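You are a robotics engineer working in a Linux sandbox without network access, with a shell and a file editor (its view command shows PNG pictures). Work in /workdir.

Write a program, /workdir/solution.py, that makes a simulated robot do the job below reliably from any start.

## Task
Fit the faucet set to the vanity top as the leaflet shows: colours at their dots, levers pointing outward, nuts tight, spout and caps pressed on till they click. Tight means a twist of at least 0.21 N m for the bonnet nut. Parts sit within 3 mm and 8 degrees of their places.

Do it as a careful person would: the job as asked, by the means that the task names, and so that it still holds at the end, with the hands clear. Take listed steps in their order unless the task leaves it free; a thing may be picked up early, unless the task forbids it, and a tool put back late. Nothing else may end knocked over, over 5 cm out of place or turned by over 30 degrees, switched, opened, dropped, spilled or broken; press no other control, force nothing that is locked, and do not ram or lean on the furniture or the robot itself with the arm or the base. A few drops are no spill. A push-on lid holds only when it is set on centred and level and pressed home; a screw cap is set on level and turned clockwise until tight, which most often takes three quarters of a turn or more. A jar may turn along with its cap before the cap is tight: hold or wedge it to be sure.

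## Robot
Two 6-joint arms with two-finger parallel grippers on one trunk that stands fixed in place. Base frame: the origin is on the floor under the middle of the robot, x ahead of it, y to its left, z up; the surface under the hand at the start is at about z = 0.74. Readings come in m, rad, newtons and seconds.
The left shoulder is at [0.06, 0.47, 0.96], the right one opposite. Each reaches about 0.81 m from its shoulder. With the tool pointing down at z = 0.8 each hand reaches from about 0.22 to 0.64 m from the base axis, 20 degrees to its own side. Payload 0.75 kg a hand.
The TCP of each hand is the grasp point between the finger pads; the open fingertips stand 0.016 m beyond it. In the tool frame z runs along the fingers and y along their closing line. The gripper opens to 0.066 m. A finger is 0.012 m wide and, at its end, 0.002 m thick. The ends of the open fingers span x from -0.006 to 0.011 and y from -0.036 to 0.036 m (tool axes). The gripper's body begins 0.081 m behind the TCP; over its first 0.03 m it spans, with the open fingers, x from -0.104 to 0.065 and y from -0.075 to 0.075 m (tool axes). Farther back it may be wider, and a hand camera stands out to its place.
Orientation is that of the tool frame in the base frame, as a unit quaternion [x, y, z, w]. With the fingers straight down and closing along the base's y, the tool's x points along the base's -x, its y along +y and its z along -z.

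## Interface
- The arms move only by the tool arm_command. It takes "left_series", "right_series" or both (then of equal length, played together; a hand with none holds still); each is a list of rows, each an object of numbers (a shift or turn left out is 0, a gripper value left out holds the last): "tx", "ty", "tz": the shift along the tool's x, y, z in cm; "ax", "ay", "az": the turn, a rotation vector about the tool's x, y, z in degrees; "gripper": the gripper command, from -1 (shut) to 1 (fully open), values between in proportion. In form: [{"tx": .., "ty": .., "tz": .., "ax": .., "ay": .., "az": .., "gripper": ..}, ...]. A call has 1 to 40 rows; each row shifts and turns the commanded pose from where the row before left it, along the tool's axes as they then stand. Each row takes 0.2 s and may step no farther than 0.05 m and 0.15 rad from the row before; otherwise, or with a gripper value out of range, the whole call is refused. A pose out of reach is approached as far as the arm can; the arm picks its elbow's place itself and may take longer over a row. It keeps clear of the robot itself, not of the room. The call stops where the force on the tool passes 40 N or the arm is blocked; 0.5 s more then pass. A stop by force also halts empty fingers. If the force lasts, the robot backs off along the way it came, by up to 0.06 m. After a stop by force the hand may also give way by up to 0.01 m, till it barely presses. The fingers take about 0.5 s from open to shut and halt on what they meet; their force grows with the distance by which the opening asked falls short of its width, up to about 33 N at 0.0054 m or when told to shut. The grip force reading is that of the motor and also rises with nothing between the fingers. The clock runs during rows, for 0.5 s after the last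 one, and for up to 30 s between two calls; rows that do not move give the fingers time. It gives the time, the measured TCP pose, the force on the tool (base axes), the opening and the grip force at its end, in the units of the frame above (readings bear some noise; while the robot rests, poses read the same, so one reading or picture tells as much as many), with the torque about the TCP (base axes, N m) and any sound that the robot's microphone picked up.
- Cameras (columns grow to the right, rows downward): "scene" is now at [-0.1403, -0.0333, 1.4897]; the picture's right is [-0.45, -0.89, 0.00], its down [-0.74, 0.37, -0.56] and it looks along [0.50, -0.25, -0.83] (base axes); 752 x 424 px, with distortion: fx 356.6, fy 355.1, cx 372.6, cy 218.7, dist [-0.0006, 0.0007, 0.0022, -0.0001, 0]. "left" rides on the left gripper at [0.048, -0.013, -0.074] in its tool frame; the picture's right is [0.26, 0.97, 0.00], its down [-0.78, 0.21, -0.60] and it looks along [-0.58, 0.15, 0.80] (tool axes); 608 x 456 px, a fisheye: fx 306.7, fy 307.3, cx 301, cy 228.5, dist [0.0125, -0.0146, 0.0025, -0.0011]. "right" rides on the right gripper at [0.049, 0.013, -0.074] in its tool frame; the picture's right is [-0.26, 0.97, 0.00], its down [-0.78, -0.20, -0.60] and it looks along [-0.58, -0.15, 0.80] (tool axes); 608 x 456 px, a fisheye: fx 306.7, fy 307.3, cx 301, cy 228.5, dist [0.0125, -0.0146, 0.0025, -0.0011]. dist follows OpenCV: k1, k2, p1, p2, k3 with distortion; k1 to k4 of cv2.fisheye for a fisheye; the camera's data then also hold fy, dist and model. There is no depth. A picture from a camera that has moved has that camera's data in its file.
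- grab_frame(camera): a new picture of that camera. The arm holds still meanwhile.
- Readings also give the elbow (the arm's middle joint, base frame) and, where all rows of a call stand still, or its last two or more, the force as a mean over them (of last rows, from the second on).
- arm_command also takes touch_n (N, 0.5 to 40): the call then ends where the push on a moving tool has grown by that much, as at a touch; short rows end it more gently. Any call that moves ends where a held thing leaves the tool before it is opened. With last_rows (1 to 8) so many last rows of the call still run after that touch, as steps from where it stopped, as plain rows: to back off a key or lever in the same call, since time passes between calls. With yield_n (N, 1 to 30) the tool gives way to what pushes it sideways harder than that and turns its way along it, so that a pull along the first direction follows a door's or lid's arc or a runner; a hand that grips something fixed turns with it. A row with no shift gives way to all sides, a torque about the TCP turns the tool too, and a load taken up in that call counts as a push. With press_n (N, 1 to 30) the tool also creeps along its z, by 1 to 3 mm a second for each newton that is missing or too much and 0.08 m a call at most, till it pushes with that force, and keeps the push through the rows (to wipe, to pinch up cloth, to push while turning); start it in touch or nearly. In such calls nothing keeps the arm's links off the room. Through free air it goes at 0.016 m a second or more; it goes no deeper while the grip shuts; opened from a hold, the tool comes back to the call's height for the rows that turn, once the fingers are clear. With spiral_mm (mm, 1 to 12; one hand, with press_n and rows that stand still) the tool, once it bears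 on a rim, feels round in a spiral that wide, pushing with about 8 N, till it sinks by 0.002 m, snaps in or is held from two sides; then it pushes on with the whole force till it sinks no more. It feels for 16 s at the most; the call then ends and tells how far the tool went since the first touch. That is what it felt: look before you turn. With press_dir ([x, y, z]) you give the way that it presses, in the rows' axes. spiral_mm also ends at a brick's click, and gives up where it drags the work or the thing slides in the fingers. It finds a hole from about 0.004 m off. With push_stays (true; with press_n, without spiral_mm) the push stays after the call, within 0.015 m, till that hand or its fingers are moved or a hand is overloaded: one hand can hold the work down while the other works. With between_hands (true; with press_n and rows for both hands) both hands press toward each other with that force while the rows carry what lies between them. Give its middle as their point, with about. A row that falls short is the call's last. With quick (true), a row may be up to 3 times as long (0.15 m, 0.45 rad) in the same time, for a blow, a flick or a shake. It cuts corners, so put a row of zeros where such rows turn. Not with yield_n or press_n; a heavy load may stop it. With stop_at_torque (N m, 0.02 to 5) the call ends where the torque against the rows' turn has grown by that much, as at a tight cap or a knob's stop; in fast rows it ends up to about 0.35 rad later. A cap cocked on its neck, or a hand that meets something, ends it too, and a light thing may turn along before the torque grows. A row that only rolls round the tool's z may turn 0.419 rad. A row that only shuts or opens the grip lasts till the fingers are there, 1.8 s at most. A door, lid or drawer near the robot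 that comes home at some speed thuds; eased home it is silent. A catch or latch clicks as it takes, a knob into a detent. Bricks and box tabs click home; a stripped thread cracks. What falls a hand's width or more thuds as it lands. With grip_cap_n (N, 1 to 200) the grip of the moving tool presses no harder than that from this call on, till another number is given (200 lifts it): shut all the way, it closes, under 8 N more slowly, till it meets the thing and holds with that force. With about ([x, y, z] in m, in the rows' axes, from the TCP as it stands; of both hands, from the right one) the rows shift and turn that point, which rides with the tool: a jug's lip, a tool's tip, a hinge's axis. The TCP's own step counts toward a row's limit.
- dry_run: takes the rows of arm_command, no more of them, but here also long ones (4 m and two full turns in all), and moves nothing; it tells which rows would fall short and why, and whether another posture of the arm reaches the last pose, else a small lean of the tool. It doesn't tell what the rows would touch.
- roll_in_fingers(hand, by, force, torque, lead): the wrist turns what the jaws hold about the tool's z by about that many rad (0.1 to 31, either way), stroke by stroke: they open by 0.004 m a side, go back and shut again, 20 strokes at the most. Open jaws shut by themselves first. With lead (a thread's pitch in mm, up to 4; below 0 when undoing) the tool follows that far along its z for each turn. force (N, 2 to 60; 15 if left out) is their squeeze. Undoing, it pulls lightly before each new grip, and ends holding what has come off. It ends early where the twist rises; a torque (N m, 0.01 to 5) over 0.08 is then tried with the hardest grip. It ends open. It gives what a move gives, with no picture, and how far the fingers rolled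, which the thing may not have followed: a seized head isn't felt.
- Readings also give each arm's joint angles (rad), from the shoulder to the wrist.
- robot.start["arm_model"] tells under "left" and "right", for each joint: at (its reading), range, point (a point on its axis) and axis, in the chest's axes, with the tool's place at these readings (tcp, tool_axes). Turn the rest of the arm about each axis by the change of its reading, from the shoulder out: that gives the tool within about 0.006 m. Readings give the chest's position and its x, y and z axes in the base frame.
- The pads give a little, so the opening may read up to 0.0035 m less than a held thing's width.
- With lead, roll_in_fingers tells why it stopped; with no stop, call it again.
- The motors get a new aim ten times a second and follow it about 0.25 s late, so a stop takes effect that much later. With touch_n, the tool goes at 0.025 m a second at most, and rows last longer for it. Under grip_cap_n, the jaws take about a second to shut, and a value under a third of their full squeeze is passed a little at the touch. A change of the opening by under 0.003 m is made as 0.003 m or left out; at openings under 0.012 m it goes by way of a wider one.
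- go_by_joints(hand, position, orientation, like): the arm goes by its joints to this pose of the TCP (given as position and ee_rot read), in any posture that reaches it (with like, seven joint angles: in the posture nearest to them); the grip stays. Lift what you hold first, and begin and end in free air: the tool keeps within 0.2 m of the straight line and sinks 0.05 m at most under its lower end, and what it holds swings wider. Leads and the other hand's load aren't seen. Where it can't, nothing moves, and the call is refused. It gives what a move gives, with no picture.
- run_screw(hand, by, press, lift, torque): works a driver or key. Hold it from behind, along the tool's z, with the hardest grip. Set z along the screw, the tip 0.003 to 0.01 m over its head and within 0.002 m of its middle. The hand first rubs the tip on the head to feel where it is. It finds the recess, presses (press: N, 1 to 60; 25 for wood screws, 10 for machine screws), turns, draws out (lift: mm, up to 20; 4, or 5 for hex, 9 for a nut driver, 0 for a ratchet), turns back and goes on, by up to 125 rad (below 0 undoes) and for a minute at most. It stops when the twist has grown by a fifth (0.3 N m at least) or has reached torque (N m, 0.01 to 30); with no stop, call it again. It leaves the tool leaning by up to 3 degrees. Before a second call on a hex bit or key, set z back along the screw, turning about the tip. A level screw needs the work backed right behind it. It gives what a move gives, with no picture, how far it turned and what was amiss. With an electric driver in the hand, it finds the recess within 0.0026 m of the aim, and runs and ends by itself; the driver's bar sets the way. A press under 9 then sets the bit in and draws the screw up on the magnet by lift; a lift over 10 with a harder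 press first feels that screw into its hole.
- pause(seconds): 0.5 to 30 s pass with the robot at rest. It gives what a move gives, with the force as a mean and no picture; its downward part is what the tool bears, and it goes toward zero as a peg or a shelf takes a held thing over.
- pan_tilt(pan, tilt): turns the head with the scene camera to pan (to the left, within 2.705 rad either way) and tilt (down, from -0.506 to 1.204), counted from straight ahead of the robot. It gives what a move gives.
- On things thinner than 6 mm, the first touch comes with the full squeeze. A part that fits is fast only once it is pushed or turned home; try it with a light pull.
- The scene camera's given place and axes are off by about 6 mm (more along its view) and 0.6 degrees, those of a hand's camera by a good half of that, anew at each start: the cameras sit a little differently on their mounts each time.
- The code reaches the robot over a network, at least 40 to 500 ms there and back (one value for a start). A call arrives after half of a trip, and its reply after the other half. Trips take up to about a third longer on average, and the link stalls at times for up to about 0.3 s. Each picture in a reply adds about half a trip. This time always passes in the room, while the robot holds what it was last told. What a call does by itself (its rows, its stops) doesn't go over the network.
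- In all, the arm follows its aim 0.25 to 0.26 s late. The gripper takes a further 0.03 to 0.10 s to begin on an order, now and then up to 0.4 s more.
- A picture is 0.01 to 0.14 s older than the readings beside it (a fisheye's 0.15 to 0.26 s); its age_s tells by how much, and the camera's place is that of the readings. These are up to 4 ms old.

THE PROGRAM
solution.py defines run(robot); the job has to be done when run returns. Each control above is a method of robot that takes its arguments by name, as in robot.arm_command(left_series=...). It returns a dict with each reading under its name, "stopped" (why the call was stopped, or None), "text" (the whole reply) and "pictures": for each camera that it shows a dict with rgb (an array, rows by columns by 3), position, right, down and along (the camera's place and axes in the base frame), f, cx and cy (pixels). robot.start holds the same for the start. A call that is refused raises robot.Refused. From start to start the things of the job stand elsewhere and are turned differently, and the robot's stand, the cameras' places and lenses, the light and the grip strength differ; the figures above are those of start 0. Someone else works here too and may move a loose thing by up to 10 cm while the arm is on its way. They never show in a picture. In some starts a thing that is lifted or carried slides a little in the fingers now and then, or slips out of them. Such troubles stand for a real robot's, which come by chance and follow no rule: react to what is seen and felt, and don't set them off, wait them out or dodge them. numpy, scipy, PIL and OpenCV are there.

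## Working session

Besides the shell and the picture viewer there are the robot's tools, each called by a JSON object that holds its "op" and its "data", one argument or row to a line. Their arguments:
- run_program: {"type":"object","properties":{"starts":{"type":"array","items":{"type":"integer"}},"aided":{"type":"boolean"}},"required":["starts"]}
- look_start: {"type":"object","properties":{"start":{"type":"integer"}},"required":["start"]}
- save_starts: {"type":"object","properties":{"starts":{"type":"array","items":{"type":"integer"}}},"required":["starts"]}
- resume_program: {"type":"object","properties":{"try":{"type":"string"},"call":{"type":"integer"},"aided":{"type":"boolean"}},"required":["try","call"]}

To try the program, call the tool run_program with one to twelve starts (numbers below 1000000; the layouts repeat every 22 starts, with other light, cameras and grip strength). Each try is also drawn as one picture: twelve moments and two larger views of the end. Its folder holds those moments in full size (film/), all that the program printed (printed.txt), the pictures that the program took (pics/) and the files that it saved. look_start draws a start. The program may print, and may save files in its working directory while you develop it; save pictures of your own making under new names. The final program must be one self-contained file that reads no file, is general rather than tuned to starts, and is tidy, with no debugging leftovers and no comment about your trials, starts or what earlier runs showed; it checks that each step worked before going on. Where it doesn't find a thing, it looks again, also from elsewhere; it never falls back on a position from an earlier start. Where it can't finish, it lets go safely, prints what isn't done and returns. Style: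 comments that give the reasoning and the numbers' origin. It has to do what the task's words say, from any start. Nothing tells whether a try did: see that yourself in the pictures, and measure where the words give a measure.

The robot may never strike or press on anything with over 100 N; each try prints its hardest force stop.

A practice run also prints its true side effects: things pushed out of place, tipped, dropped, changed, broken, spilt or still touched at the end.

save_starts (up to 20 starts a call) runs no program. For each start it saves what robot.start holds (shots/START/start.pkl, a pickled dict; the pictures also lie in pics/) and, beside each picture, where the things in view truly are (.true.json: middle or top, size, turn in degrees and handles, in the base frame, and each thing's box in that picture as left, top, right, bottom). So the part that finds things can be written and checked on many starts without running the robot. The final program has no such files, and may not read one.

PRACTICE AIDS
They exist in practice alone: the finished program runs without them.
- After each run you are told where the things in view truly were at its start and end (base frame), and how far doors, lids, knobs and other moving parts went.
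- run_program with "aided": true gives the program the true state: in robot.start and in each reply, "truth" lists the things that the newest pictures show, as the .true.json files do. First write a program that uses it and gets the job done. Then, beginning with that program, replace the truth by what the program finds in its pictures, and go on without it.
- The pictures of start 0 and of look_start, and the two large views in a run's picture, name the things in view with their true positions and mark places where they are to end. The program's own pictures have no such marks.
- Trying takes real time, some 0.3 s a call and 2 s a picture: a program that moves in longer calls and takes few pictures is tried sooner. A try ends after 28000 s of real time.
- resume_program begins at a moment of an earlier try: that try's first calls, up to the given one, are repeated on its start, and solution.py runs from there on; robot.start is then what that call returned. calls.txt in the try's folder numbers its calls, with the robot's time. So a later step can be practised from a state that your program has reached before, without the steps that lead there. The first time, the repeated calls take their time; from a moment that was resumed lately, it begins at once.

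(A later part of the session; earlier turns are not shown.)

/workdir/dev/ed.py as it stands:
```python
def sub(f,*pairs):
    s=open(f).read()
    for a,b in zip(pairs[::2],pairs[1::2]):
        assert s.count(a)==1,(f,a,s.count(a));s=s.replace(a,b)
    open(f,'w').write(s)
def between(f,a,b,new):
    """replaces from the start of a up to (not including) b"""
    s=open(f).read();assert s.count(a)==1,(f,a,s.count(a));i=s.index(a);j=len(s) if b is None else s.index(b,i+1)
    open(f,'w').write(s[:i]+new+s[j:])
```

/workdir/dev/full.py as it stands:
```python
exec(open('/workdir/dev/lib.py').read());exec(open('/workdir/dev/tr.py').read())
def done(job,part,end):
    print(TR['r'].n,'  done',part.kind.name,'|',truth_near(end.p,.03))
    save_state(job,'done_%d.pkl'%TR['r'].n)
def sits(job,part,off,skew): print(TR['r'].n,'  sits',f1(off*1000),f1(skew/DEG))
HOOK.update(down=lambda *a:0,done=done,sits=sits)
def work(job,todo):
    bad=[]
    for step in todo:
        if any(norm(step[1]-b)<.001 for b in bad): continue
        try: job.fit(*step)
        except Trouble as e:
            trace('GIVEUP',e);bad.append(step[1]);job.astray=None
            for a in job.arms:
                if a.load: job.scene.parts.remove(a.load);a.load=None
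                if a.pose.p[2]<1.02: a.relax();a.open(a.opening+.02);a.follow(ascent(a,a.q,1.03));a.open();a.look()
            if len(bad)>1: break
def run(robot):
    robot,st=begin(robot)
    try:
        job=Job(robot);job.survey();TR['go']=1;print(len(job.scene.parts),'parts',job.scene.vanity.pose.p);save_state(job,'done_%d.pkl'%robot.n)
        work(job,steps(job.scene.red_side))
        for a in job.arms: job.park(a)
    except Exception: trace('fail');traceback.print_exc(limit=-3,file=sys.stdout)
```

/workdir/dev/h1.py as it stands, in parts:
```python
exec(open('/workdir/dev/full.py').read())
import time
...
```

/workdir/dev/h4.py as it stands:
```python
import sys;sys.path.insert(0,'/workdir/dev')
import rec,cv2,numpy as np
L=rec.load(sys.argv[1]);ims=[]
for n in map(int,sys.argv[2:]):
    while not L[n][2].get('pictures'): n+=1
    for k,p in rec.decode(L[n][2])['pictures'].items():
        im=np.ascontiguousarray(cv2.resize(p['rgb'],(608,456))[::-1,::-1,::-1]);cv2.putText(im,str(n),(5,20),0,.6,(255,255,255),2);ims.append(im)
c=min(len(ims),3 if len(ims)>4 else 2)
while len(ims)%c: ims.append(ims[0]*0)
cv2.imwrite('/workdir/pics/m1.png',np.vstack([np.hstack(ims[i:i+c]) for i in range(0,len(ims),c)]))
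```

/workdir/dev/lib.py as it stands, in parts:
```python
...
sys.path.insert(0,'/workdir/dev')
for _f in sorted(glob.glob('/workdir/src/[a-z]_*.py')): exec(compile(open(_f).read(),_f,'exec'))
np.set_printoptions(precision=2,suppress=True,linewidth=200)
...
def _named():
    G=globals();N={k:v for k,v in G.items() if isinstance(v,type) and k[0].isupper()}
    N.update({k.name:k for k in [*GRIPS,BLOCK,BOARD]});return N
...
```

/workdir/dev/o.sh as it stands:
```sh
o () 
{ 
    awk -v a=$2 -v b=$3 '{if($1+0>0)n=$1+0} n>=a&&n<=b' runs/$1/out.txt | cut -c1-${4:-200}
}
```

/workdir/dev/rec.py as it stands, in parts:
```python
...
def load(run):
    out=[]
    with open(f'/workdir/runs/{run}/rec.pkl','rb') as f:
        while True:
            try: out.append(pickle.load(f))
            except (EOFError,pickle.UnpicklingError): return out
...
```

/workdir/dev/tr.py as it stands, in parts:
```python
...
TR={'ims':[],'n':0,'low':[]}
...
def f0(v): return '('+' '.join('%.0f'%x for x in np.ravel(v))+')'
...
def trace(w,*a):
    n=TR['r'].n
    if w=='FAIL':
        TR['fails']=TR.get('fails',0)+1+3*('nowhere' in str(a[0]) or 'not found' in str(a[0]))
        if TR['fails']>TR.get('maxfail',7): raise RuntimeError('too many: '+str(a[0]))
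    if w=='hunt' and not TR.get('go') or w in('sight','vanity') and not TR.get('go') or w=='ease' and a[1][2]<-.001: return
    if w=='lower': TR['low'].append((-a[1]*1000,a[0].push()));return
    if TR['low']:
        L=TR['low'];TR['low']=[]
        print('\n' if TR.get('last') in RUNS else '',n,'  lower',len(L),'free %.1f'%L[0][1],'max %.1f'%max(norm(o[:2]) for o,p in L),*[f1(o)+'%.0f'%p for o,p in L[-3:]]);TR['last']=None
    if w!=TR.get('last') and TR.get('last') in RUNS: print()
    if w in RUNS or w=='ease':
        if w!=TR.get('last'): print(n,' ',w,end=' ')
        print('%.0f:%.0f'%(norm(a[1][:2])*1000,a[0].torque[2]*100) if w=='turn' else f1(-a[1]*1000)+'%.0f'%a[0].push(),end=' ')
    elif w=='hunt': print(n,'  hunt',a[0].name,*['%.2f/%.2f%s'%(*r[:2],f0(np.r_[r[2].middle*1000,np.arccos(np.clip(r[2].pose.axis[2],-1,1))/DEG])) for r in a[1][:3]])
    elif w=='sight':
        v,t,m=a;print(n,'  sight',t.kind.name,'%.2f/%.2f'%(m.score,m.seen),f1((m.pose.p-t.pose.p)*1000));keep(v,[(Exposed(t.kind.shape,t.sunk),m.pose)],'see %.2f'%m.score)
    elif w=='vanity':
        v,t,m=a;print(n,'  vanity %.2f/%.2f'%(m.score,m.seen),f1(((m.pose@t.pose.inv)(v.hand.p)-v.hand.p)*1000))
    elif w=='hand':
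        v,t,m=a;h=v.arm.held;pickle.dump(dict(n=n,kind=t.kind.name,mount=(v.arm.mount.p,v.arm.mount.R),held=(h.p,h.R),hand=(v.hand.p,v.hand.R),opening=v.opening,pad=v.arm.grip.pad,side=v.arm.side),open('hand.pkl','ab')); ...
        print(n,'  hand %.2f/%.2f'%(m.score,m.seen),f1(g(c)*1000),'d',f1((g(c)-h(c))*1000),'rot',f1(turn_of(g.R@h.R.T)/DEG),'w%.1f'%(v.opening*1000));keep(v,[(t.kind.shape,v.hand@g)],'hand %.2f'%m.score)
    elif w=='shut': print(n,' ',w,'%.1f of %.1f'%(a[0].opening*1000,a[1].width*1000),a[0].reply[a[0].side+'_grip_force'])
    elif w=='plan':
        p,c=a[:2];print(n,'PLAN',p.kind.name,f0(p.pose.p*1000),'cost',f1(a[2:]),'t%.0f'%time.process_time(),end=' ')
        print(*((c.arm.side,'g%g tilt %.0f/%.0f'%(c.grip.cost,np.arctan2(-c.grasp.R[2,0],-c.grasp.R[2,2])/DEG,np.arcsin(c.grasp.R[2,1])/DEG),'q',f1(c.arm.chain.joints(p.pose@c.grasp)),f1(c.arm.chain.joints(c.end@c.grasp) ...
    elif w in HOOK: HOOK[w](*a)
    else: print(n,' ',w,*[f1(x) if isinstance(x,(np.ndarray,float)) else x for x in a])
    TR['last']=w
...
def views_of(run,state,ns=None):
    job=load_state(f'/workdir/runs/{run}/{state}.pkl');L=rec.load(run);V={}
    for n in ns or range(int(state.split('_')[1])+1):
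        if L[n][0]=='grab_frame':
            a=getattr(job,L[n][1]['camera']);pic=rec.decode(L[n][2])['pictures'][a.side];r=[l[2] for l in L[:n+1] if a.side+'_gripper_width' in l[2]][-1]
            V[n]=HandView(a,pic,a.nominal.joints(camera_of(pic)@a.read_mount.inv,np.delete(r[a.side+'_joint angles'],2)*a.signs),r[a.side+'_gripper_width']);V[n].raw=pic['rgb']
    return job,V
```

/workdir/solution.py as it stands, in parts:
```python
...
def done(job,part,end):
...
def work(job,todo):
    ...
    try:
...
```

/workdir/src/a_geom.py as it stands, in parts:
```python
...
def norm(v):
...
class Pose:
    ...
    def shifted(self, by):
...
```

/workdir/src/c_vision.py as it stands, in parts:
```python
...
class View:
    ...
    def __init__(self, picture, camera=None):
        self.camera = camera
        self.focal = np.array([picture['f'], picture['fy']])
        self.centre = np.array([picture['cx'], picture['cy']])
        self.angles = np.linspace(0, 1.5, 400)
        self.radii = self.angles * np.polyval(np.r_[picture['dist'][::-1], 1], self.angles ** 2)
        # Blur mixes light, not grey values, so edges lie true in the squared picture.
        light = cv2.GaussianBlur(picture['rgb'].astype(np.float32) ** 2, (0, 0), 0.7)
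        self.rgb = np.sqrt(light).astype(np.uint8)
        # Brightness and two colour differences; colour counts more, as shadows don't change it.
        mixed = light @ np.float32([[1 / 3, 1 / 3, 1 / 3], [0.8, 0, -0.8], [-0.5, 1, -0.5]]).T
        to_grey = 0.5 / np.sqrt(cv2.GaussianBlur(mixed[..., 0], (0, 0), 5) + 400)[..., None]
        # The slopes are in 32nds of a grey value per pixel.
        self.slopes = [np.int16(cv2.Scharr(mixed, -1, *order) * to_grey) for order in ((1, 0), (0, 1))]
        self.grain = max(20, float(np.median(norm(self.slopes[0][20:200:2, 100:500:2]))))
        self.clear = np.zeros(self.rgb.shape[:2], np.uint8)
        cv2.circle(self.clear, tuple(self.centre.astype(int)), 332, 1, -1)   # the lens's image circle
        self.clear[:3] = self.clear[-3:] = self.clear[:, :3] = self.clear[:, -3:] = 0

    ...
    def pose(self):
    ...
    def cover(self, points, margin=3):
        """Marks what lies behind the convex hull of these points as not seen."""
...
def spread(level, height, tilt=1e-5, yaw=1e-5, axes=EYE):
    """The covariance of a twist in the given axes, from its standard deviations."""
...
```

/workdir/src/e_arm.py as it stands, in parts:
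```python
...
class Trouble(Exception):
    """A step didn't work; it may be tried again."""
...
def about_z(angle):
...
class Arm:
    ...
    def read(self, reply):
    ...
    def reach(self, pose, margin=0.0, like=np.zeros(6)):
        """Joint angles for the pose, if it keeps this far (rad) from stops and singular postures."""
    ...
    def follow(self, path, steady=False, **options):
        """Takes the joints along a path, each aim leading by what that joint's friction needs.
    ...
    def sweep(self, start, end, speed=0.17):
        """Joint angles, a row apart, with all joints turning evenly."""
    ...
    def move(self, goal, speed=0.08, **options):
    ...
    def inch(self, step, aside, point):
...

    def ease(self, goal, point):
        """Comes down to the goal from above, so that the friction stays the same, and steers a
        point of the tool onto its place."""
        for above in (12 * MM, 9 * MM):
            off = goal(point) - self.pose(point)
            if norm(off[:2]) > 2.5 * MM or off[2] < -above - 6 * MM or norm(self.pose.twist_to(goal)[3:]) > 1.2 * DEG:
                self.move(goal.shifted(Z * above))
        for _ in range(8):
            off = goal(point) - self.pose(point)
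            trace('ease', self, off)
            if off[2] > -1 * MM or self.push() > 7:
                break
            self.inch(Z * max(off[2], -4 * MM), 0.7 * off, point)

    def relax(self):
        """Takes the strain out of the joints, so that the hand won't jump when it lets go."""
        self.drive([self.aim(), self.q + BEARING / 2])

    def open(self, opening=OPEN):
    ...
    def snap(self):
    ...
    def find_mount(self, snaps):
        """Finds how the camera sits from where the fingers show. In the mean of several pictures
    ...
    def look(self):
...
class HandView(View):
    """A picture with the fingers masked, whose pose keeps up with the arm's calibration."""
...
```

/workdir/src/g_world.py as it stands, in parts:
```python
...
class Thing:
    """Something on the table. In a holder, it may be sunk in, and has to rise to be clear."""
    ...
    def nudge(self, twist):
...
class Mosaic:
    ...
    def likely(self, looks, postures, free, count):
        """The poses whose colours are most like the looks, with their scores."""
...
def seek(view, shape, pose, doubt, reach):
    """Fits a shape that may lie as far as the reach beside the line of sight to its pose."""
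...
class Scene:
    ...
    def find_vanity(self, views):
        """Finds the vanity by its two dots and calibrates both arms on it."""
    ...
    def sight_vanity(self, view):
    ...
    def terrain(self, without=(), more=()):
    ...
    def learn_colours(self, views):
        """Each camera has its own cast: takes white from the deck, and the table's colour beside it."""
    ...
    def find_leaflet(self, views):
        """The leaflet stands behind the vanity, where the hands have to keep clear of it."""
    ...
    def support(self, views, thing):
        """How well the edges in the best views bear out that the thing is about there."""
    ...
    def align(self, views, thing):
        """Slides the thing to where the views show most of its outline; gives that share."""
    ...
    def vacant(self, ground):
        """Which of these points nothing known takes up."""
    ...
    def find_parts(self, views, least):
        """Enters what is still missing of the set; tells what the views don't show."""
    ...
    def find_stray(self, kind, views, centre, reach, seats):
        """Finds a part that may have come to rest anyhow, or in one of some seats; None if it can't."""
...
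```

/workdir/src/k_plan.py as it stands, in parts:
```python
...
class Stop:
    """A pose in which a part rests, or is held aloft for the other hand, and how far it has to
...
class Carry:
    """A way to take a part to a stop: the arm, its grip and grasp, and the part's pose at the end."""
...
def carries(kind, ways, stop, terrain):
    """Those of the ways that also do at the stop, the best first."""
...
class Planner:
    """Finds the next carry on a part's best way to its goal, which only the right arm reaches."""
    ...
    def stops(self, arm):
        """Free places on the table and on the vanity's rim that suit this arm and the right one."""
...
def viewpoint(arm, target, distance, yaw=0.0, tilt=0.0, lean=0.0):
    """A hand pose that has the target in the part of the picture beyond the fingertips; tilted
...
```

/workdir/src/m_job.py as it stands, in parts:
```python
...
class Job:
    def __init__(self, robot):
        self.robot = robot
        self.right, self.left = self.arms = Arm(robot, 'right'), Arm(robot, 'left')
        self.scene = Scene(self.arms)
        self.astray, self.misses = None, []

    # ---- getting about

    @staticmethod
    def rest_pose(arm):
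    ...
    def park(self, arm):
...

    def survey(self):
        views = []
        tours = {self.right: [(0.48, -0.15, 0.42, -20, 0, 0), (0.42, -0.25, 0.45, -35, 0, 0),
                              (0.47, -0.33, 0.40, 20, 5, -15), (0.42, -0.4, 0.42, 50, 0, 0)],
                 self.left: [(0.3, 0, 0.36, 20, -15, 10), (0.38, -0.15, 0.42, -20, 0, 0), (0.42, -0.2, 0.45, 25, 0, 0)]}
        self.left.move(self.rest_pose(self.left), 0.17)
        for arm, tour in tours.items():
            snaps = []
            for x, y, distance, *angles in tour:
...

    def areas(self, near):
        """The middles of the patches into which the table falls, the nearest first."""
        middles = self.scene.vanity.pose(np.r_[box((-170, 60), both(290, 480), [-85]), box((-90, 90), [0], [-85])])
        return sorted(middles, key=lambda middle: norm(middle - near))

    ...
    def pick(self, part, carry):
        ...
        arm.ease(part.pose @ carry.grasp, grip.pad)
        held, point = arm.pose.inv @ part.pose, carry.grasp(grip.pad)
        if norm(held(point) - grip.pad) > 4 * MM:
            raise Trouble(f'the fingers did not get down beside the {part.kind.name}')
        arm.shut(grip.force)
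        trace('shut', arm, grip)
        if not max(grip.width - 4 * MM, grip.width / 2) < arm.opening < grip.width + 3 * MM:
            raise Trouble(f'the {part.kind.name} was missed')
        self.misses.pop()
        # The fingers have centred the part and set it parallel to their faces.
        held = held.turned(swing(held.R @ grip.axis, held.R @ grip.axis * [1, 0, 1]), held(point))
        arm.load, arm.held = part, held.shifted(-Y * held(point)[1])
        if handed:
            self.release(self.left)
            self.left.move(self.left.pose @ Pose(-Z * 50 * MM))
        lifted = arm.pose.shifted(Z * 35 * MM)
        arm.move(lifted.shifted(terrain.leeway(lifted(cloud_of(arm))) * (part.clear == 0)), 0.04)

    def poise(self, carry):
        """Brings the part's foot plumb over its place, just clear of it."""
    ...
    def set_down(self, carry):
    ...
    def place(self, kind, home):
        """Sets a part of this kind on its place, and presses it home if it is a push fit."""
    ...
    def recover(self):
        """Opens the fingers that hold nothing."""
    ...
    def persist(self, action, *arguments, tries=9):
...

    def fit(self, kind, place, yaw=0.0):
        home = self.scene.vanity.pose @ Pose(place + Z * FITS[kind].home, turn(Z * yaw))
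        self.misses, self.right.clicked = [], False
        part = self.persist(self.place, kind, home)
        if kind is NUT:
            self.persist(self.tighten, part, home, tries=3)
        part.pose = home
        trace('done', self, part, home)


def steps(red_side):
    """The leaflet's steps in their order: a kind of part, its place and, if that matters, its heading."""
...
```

```bash
cd /workdir; cp src/c_vision.py /tmp/c_old.py; cat > dev/n2.py <<'E'
exec(open('/workdir/dev/lib.py').read());exec(open('/workdir/dev/tr.py').read())
import collections
R=collections.defaultdict(list);N=collections.defaultdict(list);rng=np.random.default_rng(0)
for run in ('027_start8','027_start7','027_start2','027_start5','026_start0'):
    st=min((int(f.split('_')[-1][:-4]) for f in glob.glob(f'runs/{run}/done_*.pkl')))
    job,V=views_of(run,f'done_{st}');V=list(V.values());sc=job.scene
    for p in sc.parts:
        if p.kind.holds or p.holder: continue
        R[p.kind.name.split()[-1]].append(sc.support(V,p))
        for k in range(3):
            q=Thing(p.kind,p.pose.shifted(about_z(rng.uniform(0,6.3))[:,0]*.06))
            if sc.vacant(q.points*[1,1,0]+Z*TABLE).all(): N[p.kind.name.split()[-1]].append(sc.support(V,q))
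for k in R: print(k,f0(np.sort(R[k])[:6]*100),'med',f0(np.median(R[k])*100),'| null',f0(np.sort(N[k])[-4:]*100))
job,V=views_of('027_start8','done_461',[465,473,476,478,480]);p=min(job.scene.parts,key=lambda p:norm(p.pose.p-[.225,-.543,.74]))
print([('%.2f'%seek(v,p.kind.shape,p.pose,spread(4*MM,1*MM,DEG),5*MM).score,round(v.grain)) for v in V.values()])
E
python3 dev/n2.py
python3 - <<'E'
import sys;sys.path.insert(0,'dev')
from ed import *
sub('src/c_vision.py',
"""        to_grey = 0.5 / np.sqrt(cv2.GaussianBlur(mixed[..., 0], (0, 0), 5) + 400)[..., None]
        # The slopes are in 32nds of a grey value per pixel.
        self.slopes = [np.int16(cv2.Scharr(mixed, -1, *order) * to_grey) for order in ((1, 0), (0, 1))]
        self.grain = max(20, float(np.median(norm(self.slopes[0][20:200:2, 100:500:2]))))
""",
"""        grey = np.sqrt(cv2.GaussianBlur(mixed[..., 0], (0, 0), 5) + 100)[..., None]
        # The slopes are in 32nds of a grey value per pixel. Dark patches have less grain, so theirs count more.
        gain = 0.5 / grey / np.minimum(grey / 100, 1) ** 0.4
        self.slopes = [np.int16(cv2.Scharr(mixed, -1, *order) * gain) for order in ((1, 0), (0, 1))]
        self.grain = max(18, float(np.percentile(norm(self.slopes[0][20:200:2, 100:500:2]), 40)))
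""")
E
python3 dev/n2.py
```

```text
cap (60 62 63 64 65 67) med (66) | null (11 14 19 19)
nut (71 75 79 80 83 84) med (83) | null (10 10 11 11)
ring (35 52 54 54 56 62) med (69) | null (12 12 12 15)
bell (66 67 67 69 72 74) med (73) | null (8 8 8 9)
stopper (63 65 67 69 74) med (67) | null (7 7 7 13)
sleeve (69 72 82 88 93) med (82) | null (11 13 15 15)
[('0.37', 20), ('0.22', 20), ('0.36', 20), ('0.34', 20), ('0.33', 20)]
cap (60 63 63 65 65 68) med (66) | null (14 15 20 20)
nut (74 76 80 80 83 83) med (83) | null (11 12 12 14)
ring (55 57 59 62 64 65) med (72) | null (14 14 14 16)
bell (70 70 70 72 75 76) med (75) | null (9 9 9 11)
stopper (65 66 68 70 75) med (68) | null (7 8 10 14)
sleeve (69 72 82 88 93) med (82) | null (14 17 17 17)
[('0.55', 18), ('0.53', 19), ('0.62', 19), ('0.61', 18), ('0.60', 20)]
```

```bash
cd /workdir; . dev/o.sh; o 027_start7 708 730 200; python3 dev/h4.py 027_start7 714 715 718 720
```

```text
710 PLAN seal sleeve (300 15 825) cost (0.2) t65 right g0 tilt 0/0 q (1.1 0.8 1.0 0.1 1.3 0.1) (0.6 0.7 1.2 0.1 1.2 0.1) to (478 -156 830)
714   sight seal sleeve 0.14/1.00 (4.7 4.7 0.1)
714   FAIL the seal sleeve is not where it was
718   vanity 0.77/0.37 (-0.1 -0.1 -0.3)
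720   vanity 0.68/0.93 (-0.3 -0.3 0.1)
722   vanity 0.69/0.97 (0.1 0.1 -0.3)
722   hunt seal sleeve 0.37/0.65(258 47 837 90) 0.37/0.65(258 46 837 90) 0.43/0.60(258 48 837 90)
724   vanity 0.68/0.87 (0.1 -0.1 0.1)
726   vanity 0.71/0.31 (0.1 -0.7 -0.0)
728   vanity 0.76/0.49 (-0.2 -0.1 0.3)
728   hunt seal sleeve 0.30/0.48(258 39 837 90) 0.31/0.48(258 39 837 90) 0.25/0.44(260 47 837 90)
728   sight seal sleeve 0.62/1.00 (0.3 1.4 0.1)
728   sight seal sleeve 0.12/1.00 (0.4 0.8 -2.3)
728   sight seal sleeve 0.18/1.00 (-3.1 0.6 -2.5)
728 PLAN seal sleeve (267 41 837) cost (7.8) t72 right g4 tilt 56/9 q (1.4 0.8 1.2 -0.6 1.2 -1.3) (0.2 0.2 2.6 -0.5 -0.7 0.4) to (416 -326 825)
```

View /workdir/pics/m1.png

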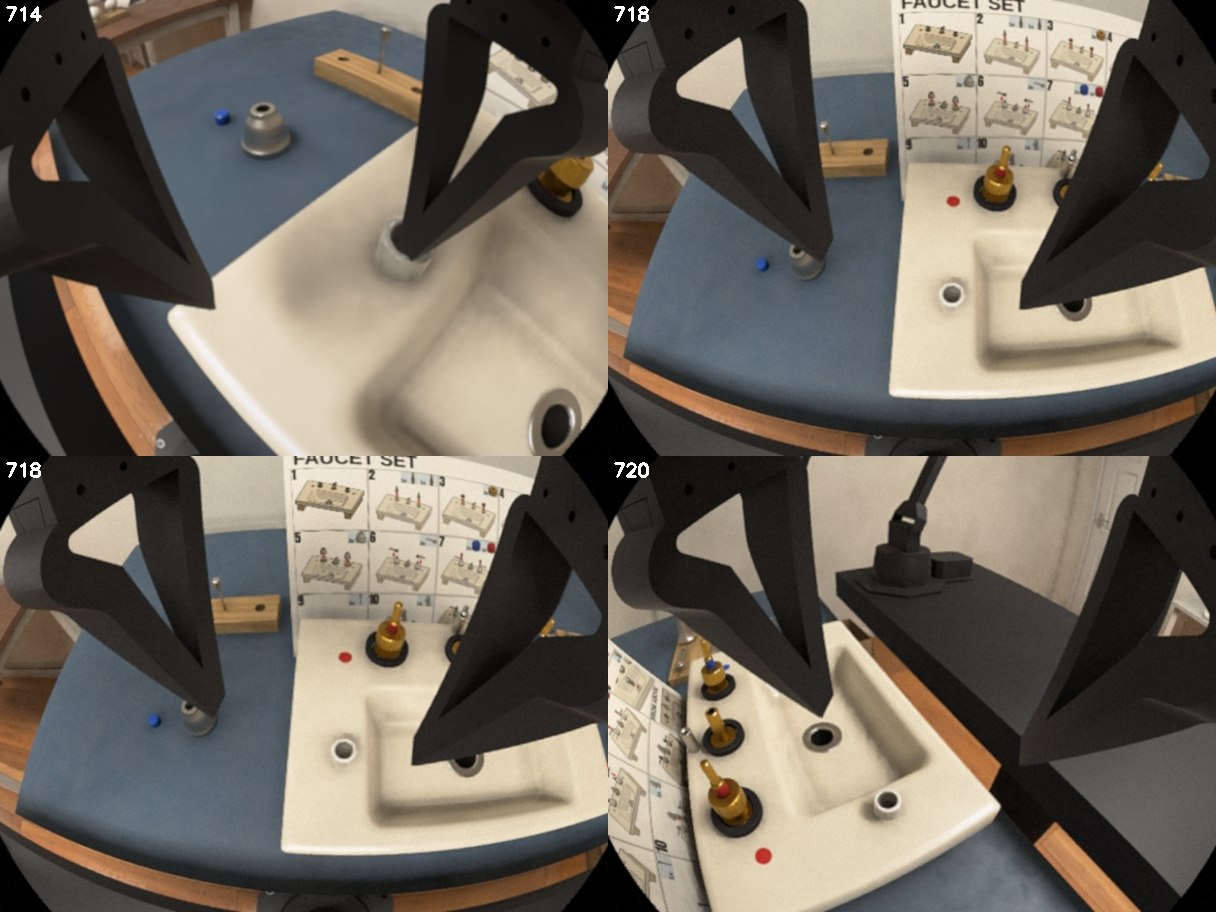

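```bash
cd /workdir; grep -l "hunt" runs/02*/out.txt runs/019*/out.txt 2>/dev/null | while read f; do echo "== $f"; grep -E "hunt|FAIL" $f | sed 's/.* \([0-9]* *FAIL\)/\1/' | cut -c1-90 | head -9; done | head -90
```

```text
== runs/026_start0/out.txt
FAIL the base ring was missed
FAIL the base ring is not seen in its place
499   hunt base ring 0.00/0.73(422 -401 829 0) 0.00/0.70(422 -401 829 0) 0.00/0.70(422 -40
505   hunt base ring 0.00/0.63(422 -401 829 0) 0.00/0.59(422 -401 835 0) 0.00/0.54(422 -40
FAIL the base ring is not seen in its place
547   hunt base ring 0.00/0.74(422 -401 829 0) 0.00/0.72(422 -401 829 0) 0.00/0.70(422 -40
553   hunt base ring 0.00/0.62(422 -401 829 0) 0.00/0.59(422 -401 835 0) 0.00/0.57(422 -40
FAIL the base ring slipped out of the fingers
572   hunt base ring 0.00/0.73(422 -401 835 0) 0.00/0.71(423 -401 829 2) 0.00/0.71(422 -40
== runs/026_start2/out.txt
FAIL the red cartridge is not where it was
72   hunt red cartridge 0.61/0.68(353 -108 784 97) 0.00/0.38(479 -42 867 0) 0.00/0.28(479 
78   hunt red cartridge 0.64/0.76(354 -108 784 97) 0.51/0.69(354 -110 784 97) 0.49/0.63(35
FAIL no way was found to carry the red cartridge
FAIL no way was found to carry the red cartridge
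FAIL no way was found to carry the red cartridge
FAIL no way was found to carry the red cartridge
FAIL no way was found to carry the red cartridge
FAIL no way was found to carry the red cartridge
== runs/027_start2/out.txt
FAIL the bonnet nut slipped out of the fingers
177   hunt bonnet nut 0.00/0.88(423 92 749 1) 0.77/0.87(416 96 749 0) 0.56/0.48(414 95 749
183   hunt bonnet nut 0.75/0.86(416 96 749 0) 0.00/0.78(423 92 748 0) 0.45/0.43(416 94 749
FAIL the base ring slipped out of the fingers
547   hunt base ring 0.66/0.79(397 -403 744 0) 0.00/0.79(403 -402 744 1) 0.00/0.35(482 -24
553   hunt base ring 0.65/0.78(397 -403 744 0) 0.00/0.78(403 -402 744 1) 0.07/0.07(393 -37
== runs/027_start5/out.txt
FAIL the base ring slipped out of the fingers
772   hunt base ring 0.00/0.76(300 24 829 0) 0.78/0.76(300 24 829 0) 0.28/0.32(285 30 829 
778   hunt base ring 0.00/0.77(300 24 829 0) 0.72/0.77(299 22 829 0)
FAIL the spout slipped out of the fingers
1240   hunt spout 0.67/0.83(576 -533 826 0) 0.00/0.83(577 -533 827 0) 0.55/0.75(577 -535 8
1246   hunt spout 0.72/0.83(577 -533 826 0) 0.00/0.83(577 -533 827 0) 0.53/0.66(577 -535 8
== runs/027_start7/out.txt
FAIL the seal sleeve is not where it was
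722   hunt seal sleeve 0.37/0.65(258 47 837 90) 0.37/0.65(258 46 837 90) 0.43/0.60(258 48 
728   hunt seal sleeve 0.30/0.48(258 39 837 90) 0.31/0.48(258 39 837 90) 0.25/0.44(260 47 
FAIL the seal sleeve was missed
FAIL the seal sleeve is not where it was
751   hunt seal sleeve 0.48/0.58(210 -94 752 90) 0.48/0.57(210 -94 752 90) 0.00/0.54(257 3
758   hunt seal sleeve 0.19/0.30(196 -126 752 90) 0.19/0.29(196 -126 752 90) 0.15/0.15(207
765   hunt seal sleeve 0.43/0.46(194 24 752 90) 0.36/0.46(245 -21 837 90) 0.36/0.45(245 -2
771   hunt seal sleeve 0.24/0.43(208 -10 752 90) 0.24/0.43(208 -9 752 90) 0.23/0.39(195 27
== runs/027_start8/out.txt
FAIL the blue cartridge was missed
FAIL the fingers did not get down beside the base ring
FAIL the base ring is not where it was
480   hunt base ring 0.28/0.35(226 -542 744 0) 0.00/0.35(224 -542 744 0) 0.17/0.19(186 -47
486   hunt base ring 0.00/0.46(425 -404 829 0) 0.00/0.39(224 -542 744 0) 0.29/0.39(226 -54
492   hunt base ring 0.00/0.36(425 -404 829 0) 0.00/0.35(425 -404 841 0) 0.00/0.34(425 -40
498   hunt base ring 0.00/0.48(224 -542 744 0) 0.25/0.24(121 -741 744 0) 0.25/0.20(122 -77
504   hunt base ring 0.26/0.35(225 -542 744 0) 0.00/0.35(224 -542 744 0)
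510   hunt base ring 0.00/0.37(425 -404 835 0) 0.00/0.36(425 -404 841 0) 0.00/0.35(425 -40
```

```bash
cd /workdir; python3 - <<'E'
import sys;sys.path.insert(0,'dev')
from ed import *
between('src/g_world.py',"    def find_stray(",None,'''    def find_stray(self, kind, views, centre, reach, seats):
        """Finds a part that may have come to rest anyhow, or in one of some seats; None if it can't."""
        small = [part for part in self.parts if not part.kind.holds]
        for view, part in itertools.product(views, small):
            if not part.fitted:
                view.cover(part.points, 1)
        mosaic = self.mosaic(views, centre, (reach + 0.05,) * 2, self.terrain(small))
        level = cv2.morphologyEx(mosaic.ground[..., 2], cv2.MORPH_GRADIENT, np.ones((5, 5))) < 8 * MM
        free = self.vacant(mosaic.ground) & level & (norm((mosaic.ground - centre)[..., :2]) < reach)
        step = 5 if np.ptp(kind.points) > 0.06 else 12   # degrees: a step moves its ends by some 4 mm
        rated = [(self.support(views, seat), seat) for seat in seats if norm(seat.middle - centre) < reach + 0.1]
        for down in (-Z, *kind.falls):
            postures = kind.postures([down], step)
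            found = [pair for posture in postures
                     for pair in mosaic.likely([(ODD, kind.points)], [posture], free, 6 + 30 // len(postures))]
            things = [Thing(kind, pose) for pose, _ in sorted(found, key=lambda pair: -pair[1])[:100]]
            shares = {thing: self.align(views, thing) for thing in things}
            # Other edges may pass for the outline in each view by itself, but hardly in all at once.
            rated += [(min(self.support(views, thing), 1.15 * shares[thing]), thing)
                      for thing in sorted(things, key=shares.get)[-3:]]
        rated.sort(key=lambda pair: -pair[0])
        trace('hunt', kind, [(0, support, thing) for support, thing in rated])
        return rated[0][1] if rated and rated[0][0] > 0.47 else None
''')
E
cat > dev/n3.py <<'E'
exec(open('/workdir/dev/lib.py').read());exec(open('/workdir/dev/tr.py').read())
class R_: n=0
TR['r']=R_;TR['go']=1
K=_named()
def case(run,ns,kind,centre,reach=.17,drop=True,also=()):
    st=max(s for s in (int(f.split('_')[-1][:-4]) for f in glob.glob(f'runs/{run}/done_*.pkl')) if s<ns[0])
    job,V=views_of(run,f'done_{st}',range(*ns));V=list(V.values());sc=job.scene;c=np.array(centre)*MM;k=K[kind]
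    TR['go']=0
    for v in V: sc.sight_vanity(v)
    TR['go']=1
    for kk in [k]+[K[a] for a in also]:
        sc.parts=[p for p in sc.parts if p.kind is not k or p.fitted]
        t=time.time();print(run,len(V),end=' ');sc.find_stray(kk,V,c,reach,[]);print('      %.1fs'%(time.time()-t),end='')
    print()
case('027_start7',(715,723),'seal sleeve',(300,15,825),also=['red cap','lift pin','lever','drain stopper','red cartridge'])
case('027_start7',(745,752),'seal sleeve',(266,33,825))
case('027_start7',(759,766),'seal sleeve',(266,33,825))
case('027_start8',(474,481),'base ring',(224,-542,740),also=['seal sleeve','blue cap','lift pin','bonnet nut'])
case('027_start2',(169,178),'bonnet nut',(423,92,740),also=['seal sleeve','blue cap','lift pin','lever'])
case('027_start2',(540,548),'base ring',(402,-402,740),also=['seal sleeve','blue cap','lift pin','lever'])
case('027_start5',(1232,1241),'spout',(576,-533,758))
case('026_start2',(66,73),'red cartridge',(353,-50,825))
E
python3 dev/n3.py
```

```text
027_start7 3 0   hunt seal sleeve 0.00/0.80(346 1 834 0) 0.00/0.50(212 28 752 90) 0.00/0.49(212 28 752 90)
      1.7s027_start7 3 0   hunt red cap 0.00/0.62(349 -0 832 0) 0.00/0.52(256 -57 834 90) 0.00/0.51(346 -1 832 180)
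      1.6s027_start7 3 0   hunt lift pin 0.00/0.34(226 -125 745 87) 0.00/0.32(227 -135 745 87) 0.00/0.28(224 -107 745 87)
      2.3s027_start7 3 0   hunt lever 0.00/0.44(227 -127 750 90) 0.00/0.43(232 -110 750 90) 0.00/0.41(231 -115 750 90)
      8.3s027_start7 3 0   hunt drain stopper 0.00/0.31(349 2 847 180) 0.00/0.31(212 -129 758 83) 0.00/0.30(228 -74 758 83)
      3.7s027_start7 3 0   hunt red cartridge 0.00/0.39(344 4 862 0) 0.00/0.30(211 -139 752 84) 0.00/0.29(211 -137 752 84)
      6.1s
027_start7 3 0   hunt seal sleeve 0.00/0.78(347 1 834 0) 0.00/0.60(210 -94 752 90) 0.00/0.60(210 -94 752 90)
      1.9s
027_start7 3 0   hunt seal sleeve 0.00/0.71(347 2 834 0) 0.00/0.45(195 5 752 90) 0.00/0.44(195 5 752 90)
      1.8s
027_start8 3 0   hunt base ring 0.00/0.62(225 -542 744 0) 0.00/0.16(163 -659 744 0) 0.00/0.11(328 -524 744 0)
      0.6s027_start8 3 0   hunt seal sleeve 0.00/0.34(208 -540 752 90) 0.00/0.34(208 -540 752 90) 0.00/0.26(221 -516 752 90)
      2.1s027_start8 3 0   hunt blue cap 0.00/0.41(144 -660 749 90) 0.00/0.40(144 -660 749 90) 0.00/0.39(206 -556 749 90)
      1.9s027_start8 3 0   hunt lift pin 0.00/0.29(148 -658 745 87) 0.00/0.26(235 -509 830 87) 0.00/0.22(233 -510 830 87)
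      2.2s027_start8 3 0   hunt bonnet nut 0.00/0.37(234 -559 756 90) 0.00/0.34(240 -555 756 90) 0.00/0.31(206 -552 756 90)
      2.5s
027_start2 3 0   hunt bonnet nut 0.00/0.88(416 96 749 0) 0.00/0.47(414 96 749 180) 0.00/0.43(411 96 756 90)
      3.6s027_start2 3 0   hunt seal sleeve 0.00/0.41(410 94 752 90) 0.00/0.40(410 96 752 90) 0.00/0.38(420 97 749 0)
      1.8s027_start2 3 0   hunt blue cap 0.00/0.63(416 94 747 0) 0.00/0.49(416 96 749 90) 0.00/0.45(416 96 749 90)
      1.3s027_start2 3 0   hunt lift pin 0.00/0.34(469 -21 869 0) 0.00/0.34(495 -64 869 0) 0.00/0.27(563 183 773 87)
      2.2s027_start2 3 0   hunt lever 0.00/0.45(494 -64 835 90) 0.00/0.34(498 -61 835 90) 0.00/0.33(391 68 750 90)
      10.5s
027_start2 3 0   hunt base ring 0.00/0.85(398 -403 744 0) 0.00/0.18(368 -371 744 0)
      0.5s027_start2 3 0   hunt seal sleeve 0.00/0.30(316 -358 752 90) 0.00/0.29(316 -358 752 90) 0.00/0.28(467 -300 834 0)
      1.7s027_start2 3 0   hunt blue cap 0.00/0.47(312 -359 749 90) 0.00/0.45(310 -359 749 90) 0.00/0.42(467 -299 832 0)
      1.6s027_start2 3 0   hunt lift pin 0.00/0.45(567 -440 763 87) 0.00/0.35(511 -479 763 87) 0.00/0.30(511 -478 763 87)
      2.0s027_start2 3 0   hunt lever 0.00/0.45(519 -474 766 180) 0.00/0.44(521 -479 766 180) 0.00/0.40(345 -358 750 90)
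      8.6s
027_start5 3 0   hunt spout 0.00/0.68(575 -532 826 0) 0.00/0.62(577 -530 826 0) 0.00/0.59(577 -534 826 0)
      15.2s
026_start2 4 0   hunt red cartridge 0.00/0.78(353 -108 784 97) 0.00/0.40(338 -107 812 0) 0.00/0.32(207 14 752 84)
      9.2s
```

```bash
cd /workdir; python3 - <<'E'
import sys;sys.path.insert(0,'dev')
from ed import *
sub('src/g_world.py',"rated[0][0] > 0.47 else","rated[0][0] > 0.5 else")
sub('src/e_arm.py',"def ease(self, goal, point):","def ease(self, goal, point, tries=2):",
"""            self.inch(Z * max(off[2], -4 * MM), 0.7 * off, point)
""","""            self.inch(Z * max(off[2], -4 * MM), 0.7 * off, point)
        if off[2] > 2.2 * MM and tries > 1:   # a joint has broken loose with a jerk
            self.move(goal.shifted(Z * 14 * MM))
            self.ease(goal, point, tries - 1)
""")
sub('src/m_job.py',
"""        self.astray, self.misses = None, []

    # ---- getting about""","""        self.astray, self.misses = None, []
        self.origin = None   # the stop from which the part in hand was taken

    # ---- getting about""",
"""        self.misses.pop()
""","""        self.misses.pop()
        self.origin = self.origin if handed else Stop(part.pose, part.clear)
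""",
"""    def fit(self, kind, place, yaw=0.0):""",'''    def put_back(self, arm):
        """Returns the part in hand to where it was taken from, or else to the nearest free place."""
        planner = Planner(self.scene, arm.load, self.origin, [])
        held = [Carry(0.0, arm, arm.grip, arm.held.inv)]
        for stop in [self.origin] + planner.stops(arm):
            for carry in carries(arm.load.kind, held, stop, planner.terrain)[:not stop.aloft]:
                self.poise(carry)
                return self.set_down(carry)
        raise Trouble(f'there is no place for the {arm.load.kind.name}')

    def clear_hands(self):
        for arm, action in itertools.product(self.arms, (self.put_back, self.park)):
            try:
                if arm.load or action == self.park and self.scene.vanity:
                    self.recover()
                    action(arm)
            except (Trouble, self.robot.Refused) as trouble:
                print(f'The {arm.side} hand is not clear: {trouble}.')

    def fit(self, kind, place, yaw=0.0):''')
open('src/z_run.py','w').write('''def run(robot):
    job, todo = Job(robot), steps(0)
    try:
        job.persist(job.survey, tries=2)
        todo = steps(job.scene.red_side)
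        while todo:
            job.fit(*todo[0])
            todo.pop(0)
        print('The faucet set is fitted.')
    except Trouble as trouble:
        print(f'Stopped, as {trouble}. Not fitted:', ', '.join(kind.name for kind, *_ in todo))
    job.clear_hands()
''')
E
. dev/o.sh; python3 dev/d3.py 027_start2 1082 1088 left | cut -c1-220;  o 027_start2 1070 1100 200
```

```text
1082 cmd [ 2.1  3.2  0.7 -2.3 -2.9  3.2] got [  52.   831.8  -84.4 1022.6 -828.8 1938.8] F [-7.9  5.6  4.5] T [-0.08  0.07  0.06] E [ 1.93 -0.71  0.01]
1083 cmd [-0.  0.  0.  0.  0.  0.] got [-0.9  2.7 -4.5 -4.3  6.5  3.1] F [-8.8  6.6  3.9] T [-0.14 -0.06 -0.19] E [ 1.59 -1.09  0.24]
1084 cmd [  0.2 -95.4  20.2 -53.   30.   79.8] got [  0.2 -61.7  11.6 -49.5  21.4  73. ] F [ 8.3 -6.  -7.7] T [-0.04 -0.09 -0.15] E [-3.8  -0.14  0.15]
1085 cmd [   48.8  -415.1   462.3 -1527.8   189.6 -1748.2] got [   48.7  -432.    463.6 -1510.8   192.9 -1743.1] F [ 9.  -7.  -3.7] T [ 0.1  -0.02 -0.12] E [-2.39  1.15 -0.05]
1086 cmd [  17.8 -132.4  167.7 -541.7   59.9 -675.1] got [  14.7 -133.7  168.8 -545.6   51.1 -679.7] F [ 8.3 -5.9 -4.8] T [ 0.11 -0.14  0.  ] E [-2.67  0.78  0.12]
1072   vanity 0.55/0.70 (0.2 0.1 0.6)
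1072   sight drain stopper 0.74/1.00 (1.7 0.9 -0.5)
1072   sits (1.5 1.0 -0.5) (-0.3 0.0 -0.0)
1072   done drain stopper | stopper (360 -150 770) t0 y-51.0
1072 PLAN lift pin (599 226 746) cost (6.0) t110 left g0 tilt -48/0 q (-0.6 0.9 1.4 1.0 0.8 1.3) (-0.6 0.3 2.0 -1.1 1.1 -1.0) to (280 124 850)
1076   sight lift pin 0.75/1.00 (-1.6 1.0 0.4)
1082   ease (0.4 0.0 1.0)1 1083   shut 4.1 of 4.9 13.9
1087   hand 0.83/0.67 (2.7 -0.1 8.1) d (-0.3 -0.1 -0.3) rot (0.1 -0.2 0.2) w4.1
1087   vanity 0.68/0.20 (0.1 -0.2 0.3)
1092   ease (0.1 -0.6 -0.2)-1 1092 PLAN lift pin (280 124 854) cost (1.8) t112 right g0 tilt 32/0 q (1.3 0.6 1.1 -0.1 0.9 0.2) (0.6 0.4 1.6 -0.1 0.6 0.1) to (521 -144 825)
1095   sight lift pin 0.90/0.41 (-0.4 1.0 -0.3)
1100   ease (-0.2 -0.4 0.8)1 1101   shut 12.2 of 13.0 9.8
```

```bash
cd /workdir; python3 - <<'E'
import sys;sys.path.insert(0,'dev')
from ed import *
between('src/m_job.py',"    def survey(self):","    def areas(self, near):",'''    def overview(self, asides):
        """Looks down on the table from high up, each time from elsewhere, to find the vanity."""
        # Each view: its target's x and y, its distance, and the hand's yaw, tilt and lean.
        tours = {self.right: [(0.48, -0.15, 0.42, -20, 0, 0), (0.42, -0.25, 0.45, -35, 0, 0),
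                              (0.47, -0.33, 0.40, 20, 5, -15), (0.42, -0.4, 0.42, 50, 0, 0)],
                 self.left: [(0.3, 0, 0.36, 20, -15, 10), (0.38, -0.15, 0.42, -20, 0, 0), (0.42, -0.2, 0.45, 25, 0, 0)]}
        views, aside = [], next(asides)
        for arm, tour in tours.items():
            other, snaps = self.other(arm), []
            other.follow(other.sweep(other.q, other.reach(self.rest_pose(other))))
            arm.nudge(-arm.errors)
            for x, y, distance, *angles in tour:
                goal = viewpoint(arm, np.array([x, y + aside, TABLE]), distance, *np.multiply(angles, DEG))
                if goal:
                    arm.follow(arm.sweep(arm.q, arm.reach(goal)))
                snaps.append(arm.snap())
            arm.find_mount(snaps)
            views += [HandView(arm, *snap) for snap in snaps]
        self.scene.find_vanity(views)
        return views

    def survey(self):
        views = self.persist(self.overview, iter((0, 0.12, -0.1)), tries=3)
        # The parts lie on both sides of the vanity. Each view: its target in the vanity's frame, yaw and tilt.
        tours = {self.left: [(-0.17, 0.24, 60, -24), (-0.24, 0.3, 30, -24), (-0.17, 0.36, 60, -24),
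                             (-0.03, 0.42, 30, -24), (-0.03, 0.42, -30, -12)],
                 self.right: [(-0.03, -0.3, -60, -24), (-0.03, -0.24, -30, -24), (-0.17, -0.36, 0, -24),
                              (-0.17, -0.34, 60, -24), (-0.17, -0.44, 55, -24)]}
        closer = []
        for arm, tour in tours.items():
            for x, y, *angles in tour:
                goal = viewpoint(arm, self.scene.vanity.pose((x, y, TABLE - DECK)), 0.35, *np.multiply(angles, DEG))
                if goal:
                    self.persist(self.travel, arm, goal, tries=2)
                closer.append(arm.look())
                self.scene.sight_vanity(closer[-1])
        self.scene.learn_colours(views + closer)
        self.scene.find_leaflet(views)
        if self.scene.find_parts(views + closer, least=0.45):
            self.persist(self.search_table, tries=2)

''')
sub('src/m_job.py',"""            except (Trouble, self.robot.Refused) as trouble:
                trace('FAIL', trouble)""","""            except (Trouble, self.robot.Refused, ValueError) as trouble:   # a fit to a poor view may be singular
                trace('FAIL', trouble)""")
sub('src/z_run.py',"job.persist(job.survey, tries=2)","job.survey()")
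sub('dev/tr.py',"        TR['fails']=TR.get","        if isinstance(a[0],ValueError): traceback.print_exc(limit=-3,file=sys.stdout)\n        TR['fails']=TR.get")
sub('dev/full.py',"for a in job.arms: job.park(a)","job.clear_hands()")
E
cat > dev/build.py <<'E'
import glob,re,sys
head=open('/workdir/src/head.txt').read()
parts=[re.sub(r'(?m)^ *trace\(.*\n','',open(f).read()).strip('\n') for f in sorted(glob.glob('/workdir/src/[a-z]_*.py'))]
s=head+'\n\n\n'.join(parts)+'\n';assert 'trace' not in s
compile(s,'s','exec');open(sys.argv[1] if len(sys.argv)>1 else '/workdir/solution.py','w').write(s);print(s.count('\n'),'lines, longest',max(map(len,s.split('\n'))))
E
cat > src/head.txt <<'E'
"""Fits a widespread faucet set to a vanity top, in the order of its leaflet.

The arms read their poses only to some millimetres and degrees, far less finely than the parts
fit. So the hand cameras find all things by their outlines, and each sighting also calibrates the
arm. The right arm fits the parts; the left one brings it those that lie out of its reach.
"""
E
python3 dev/build.py /tmp/sol.py; cp dev/full.py solution.py
```

```text
Traceback (most recent call last):
  File "/workdir/dev/build.py", line 4, in <module>
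    s=head+'\n\n\n'.join(parts)+'\n';assert 'trace' not in s
                                            ^^^^^^^^^^^^^^^^
AssertionError
```

```bash
cd /workdir; (for i in $(seq 1 240); do free -m | awk '/Mem/{print $3}'; sleep 15; done > /tmp/mem.log 2>&1 &) ; echo started
```

```text
started
```

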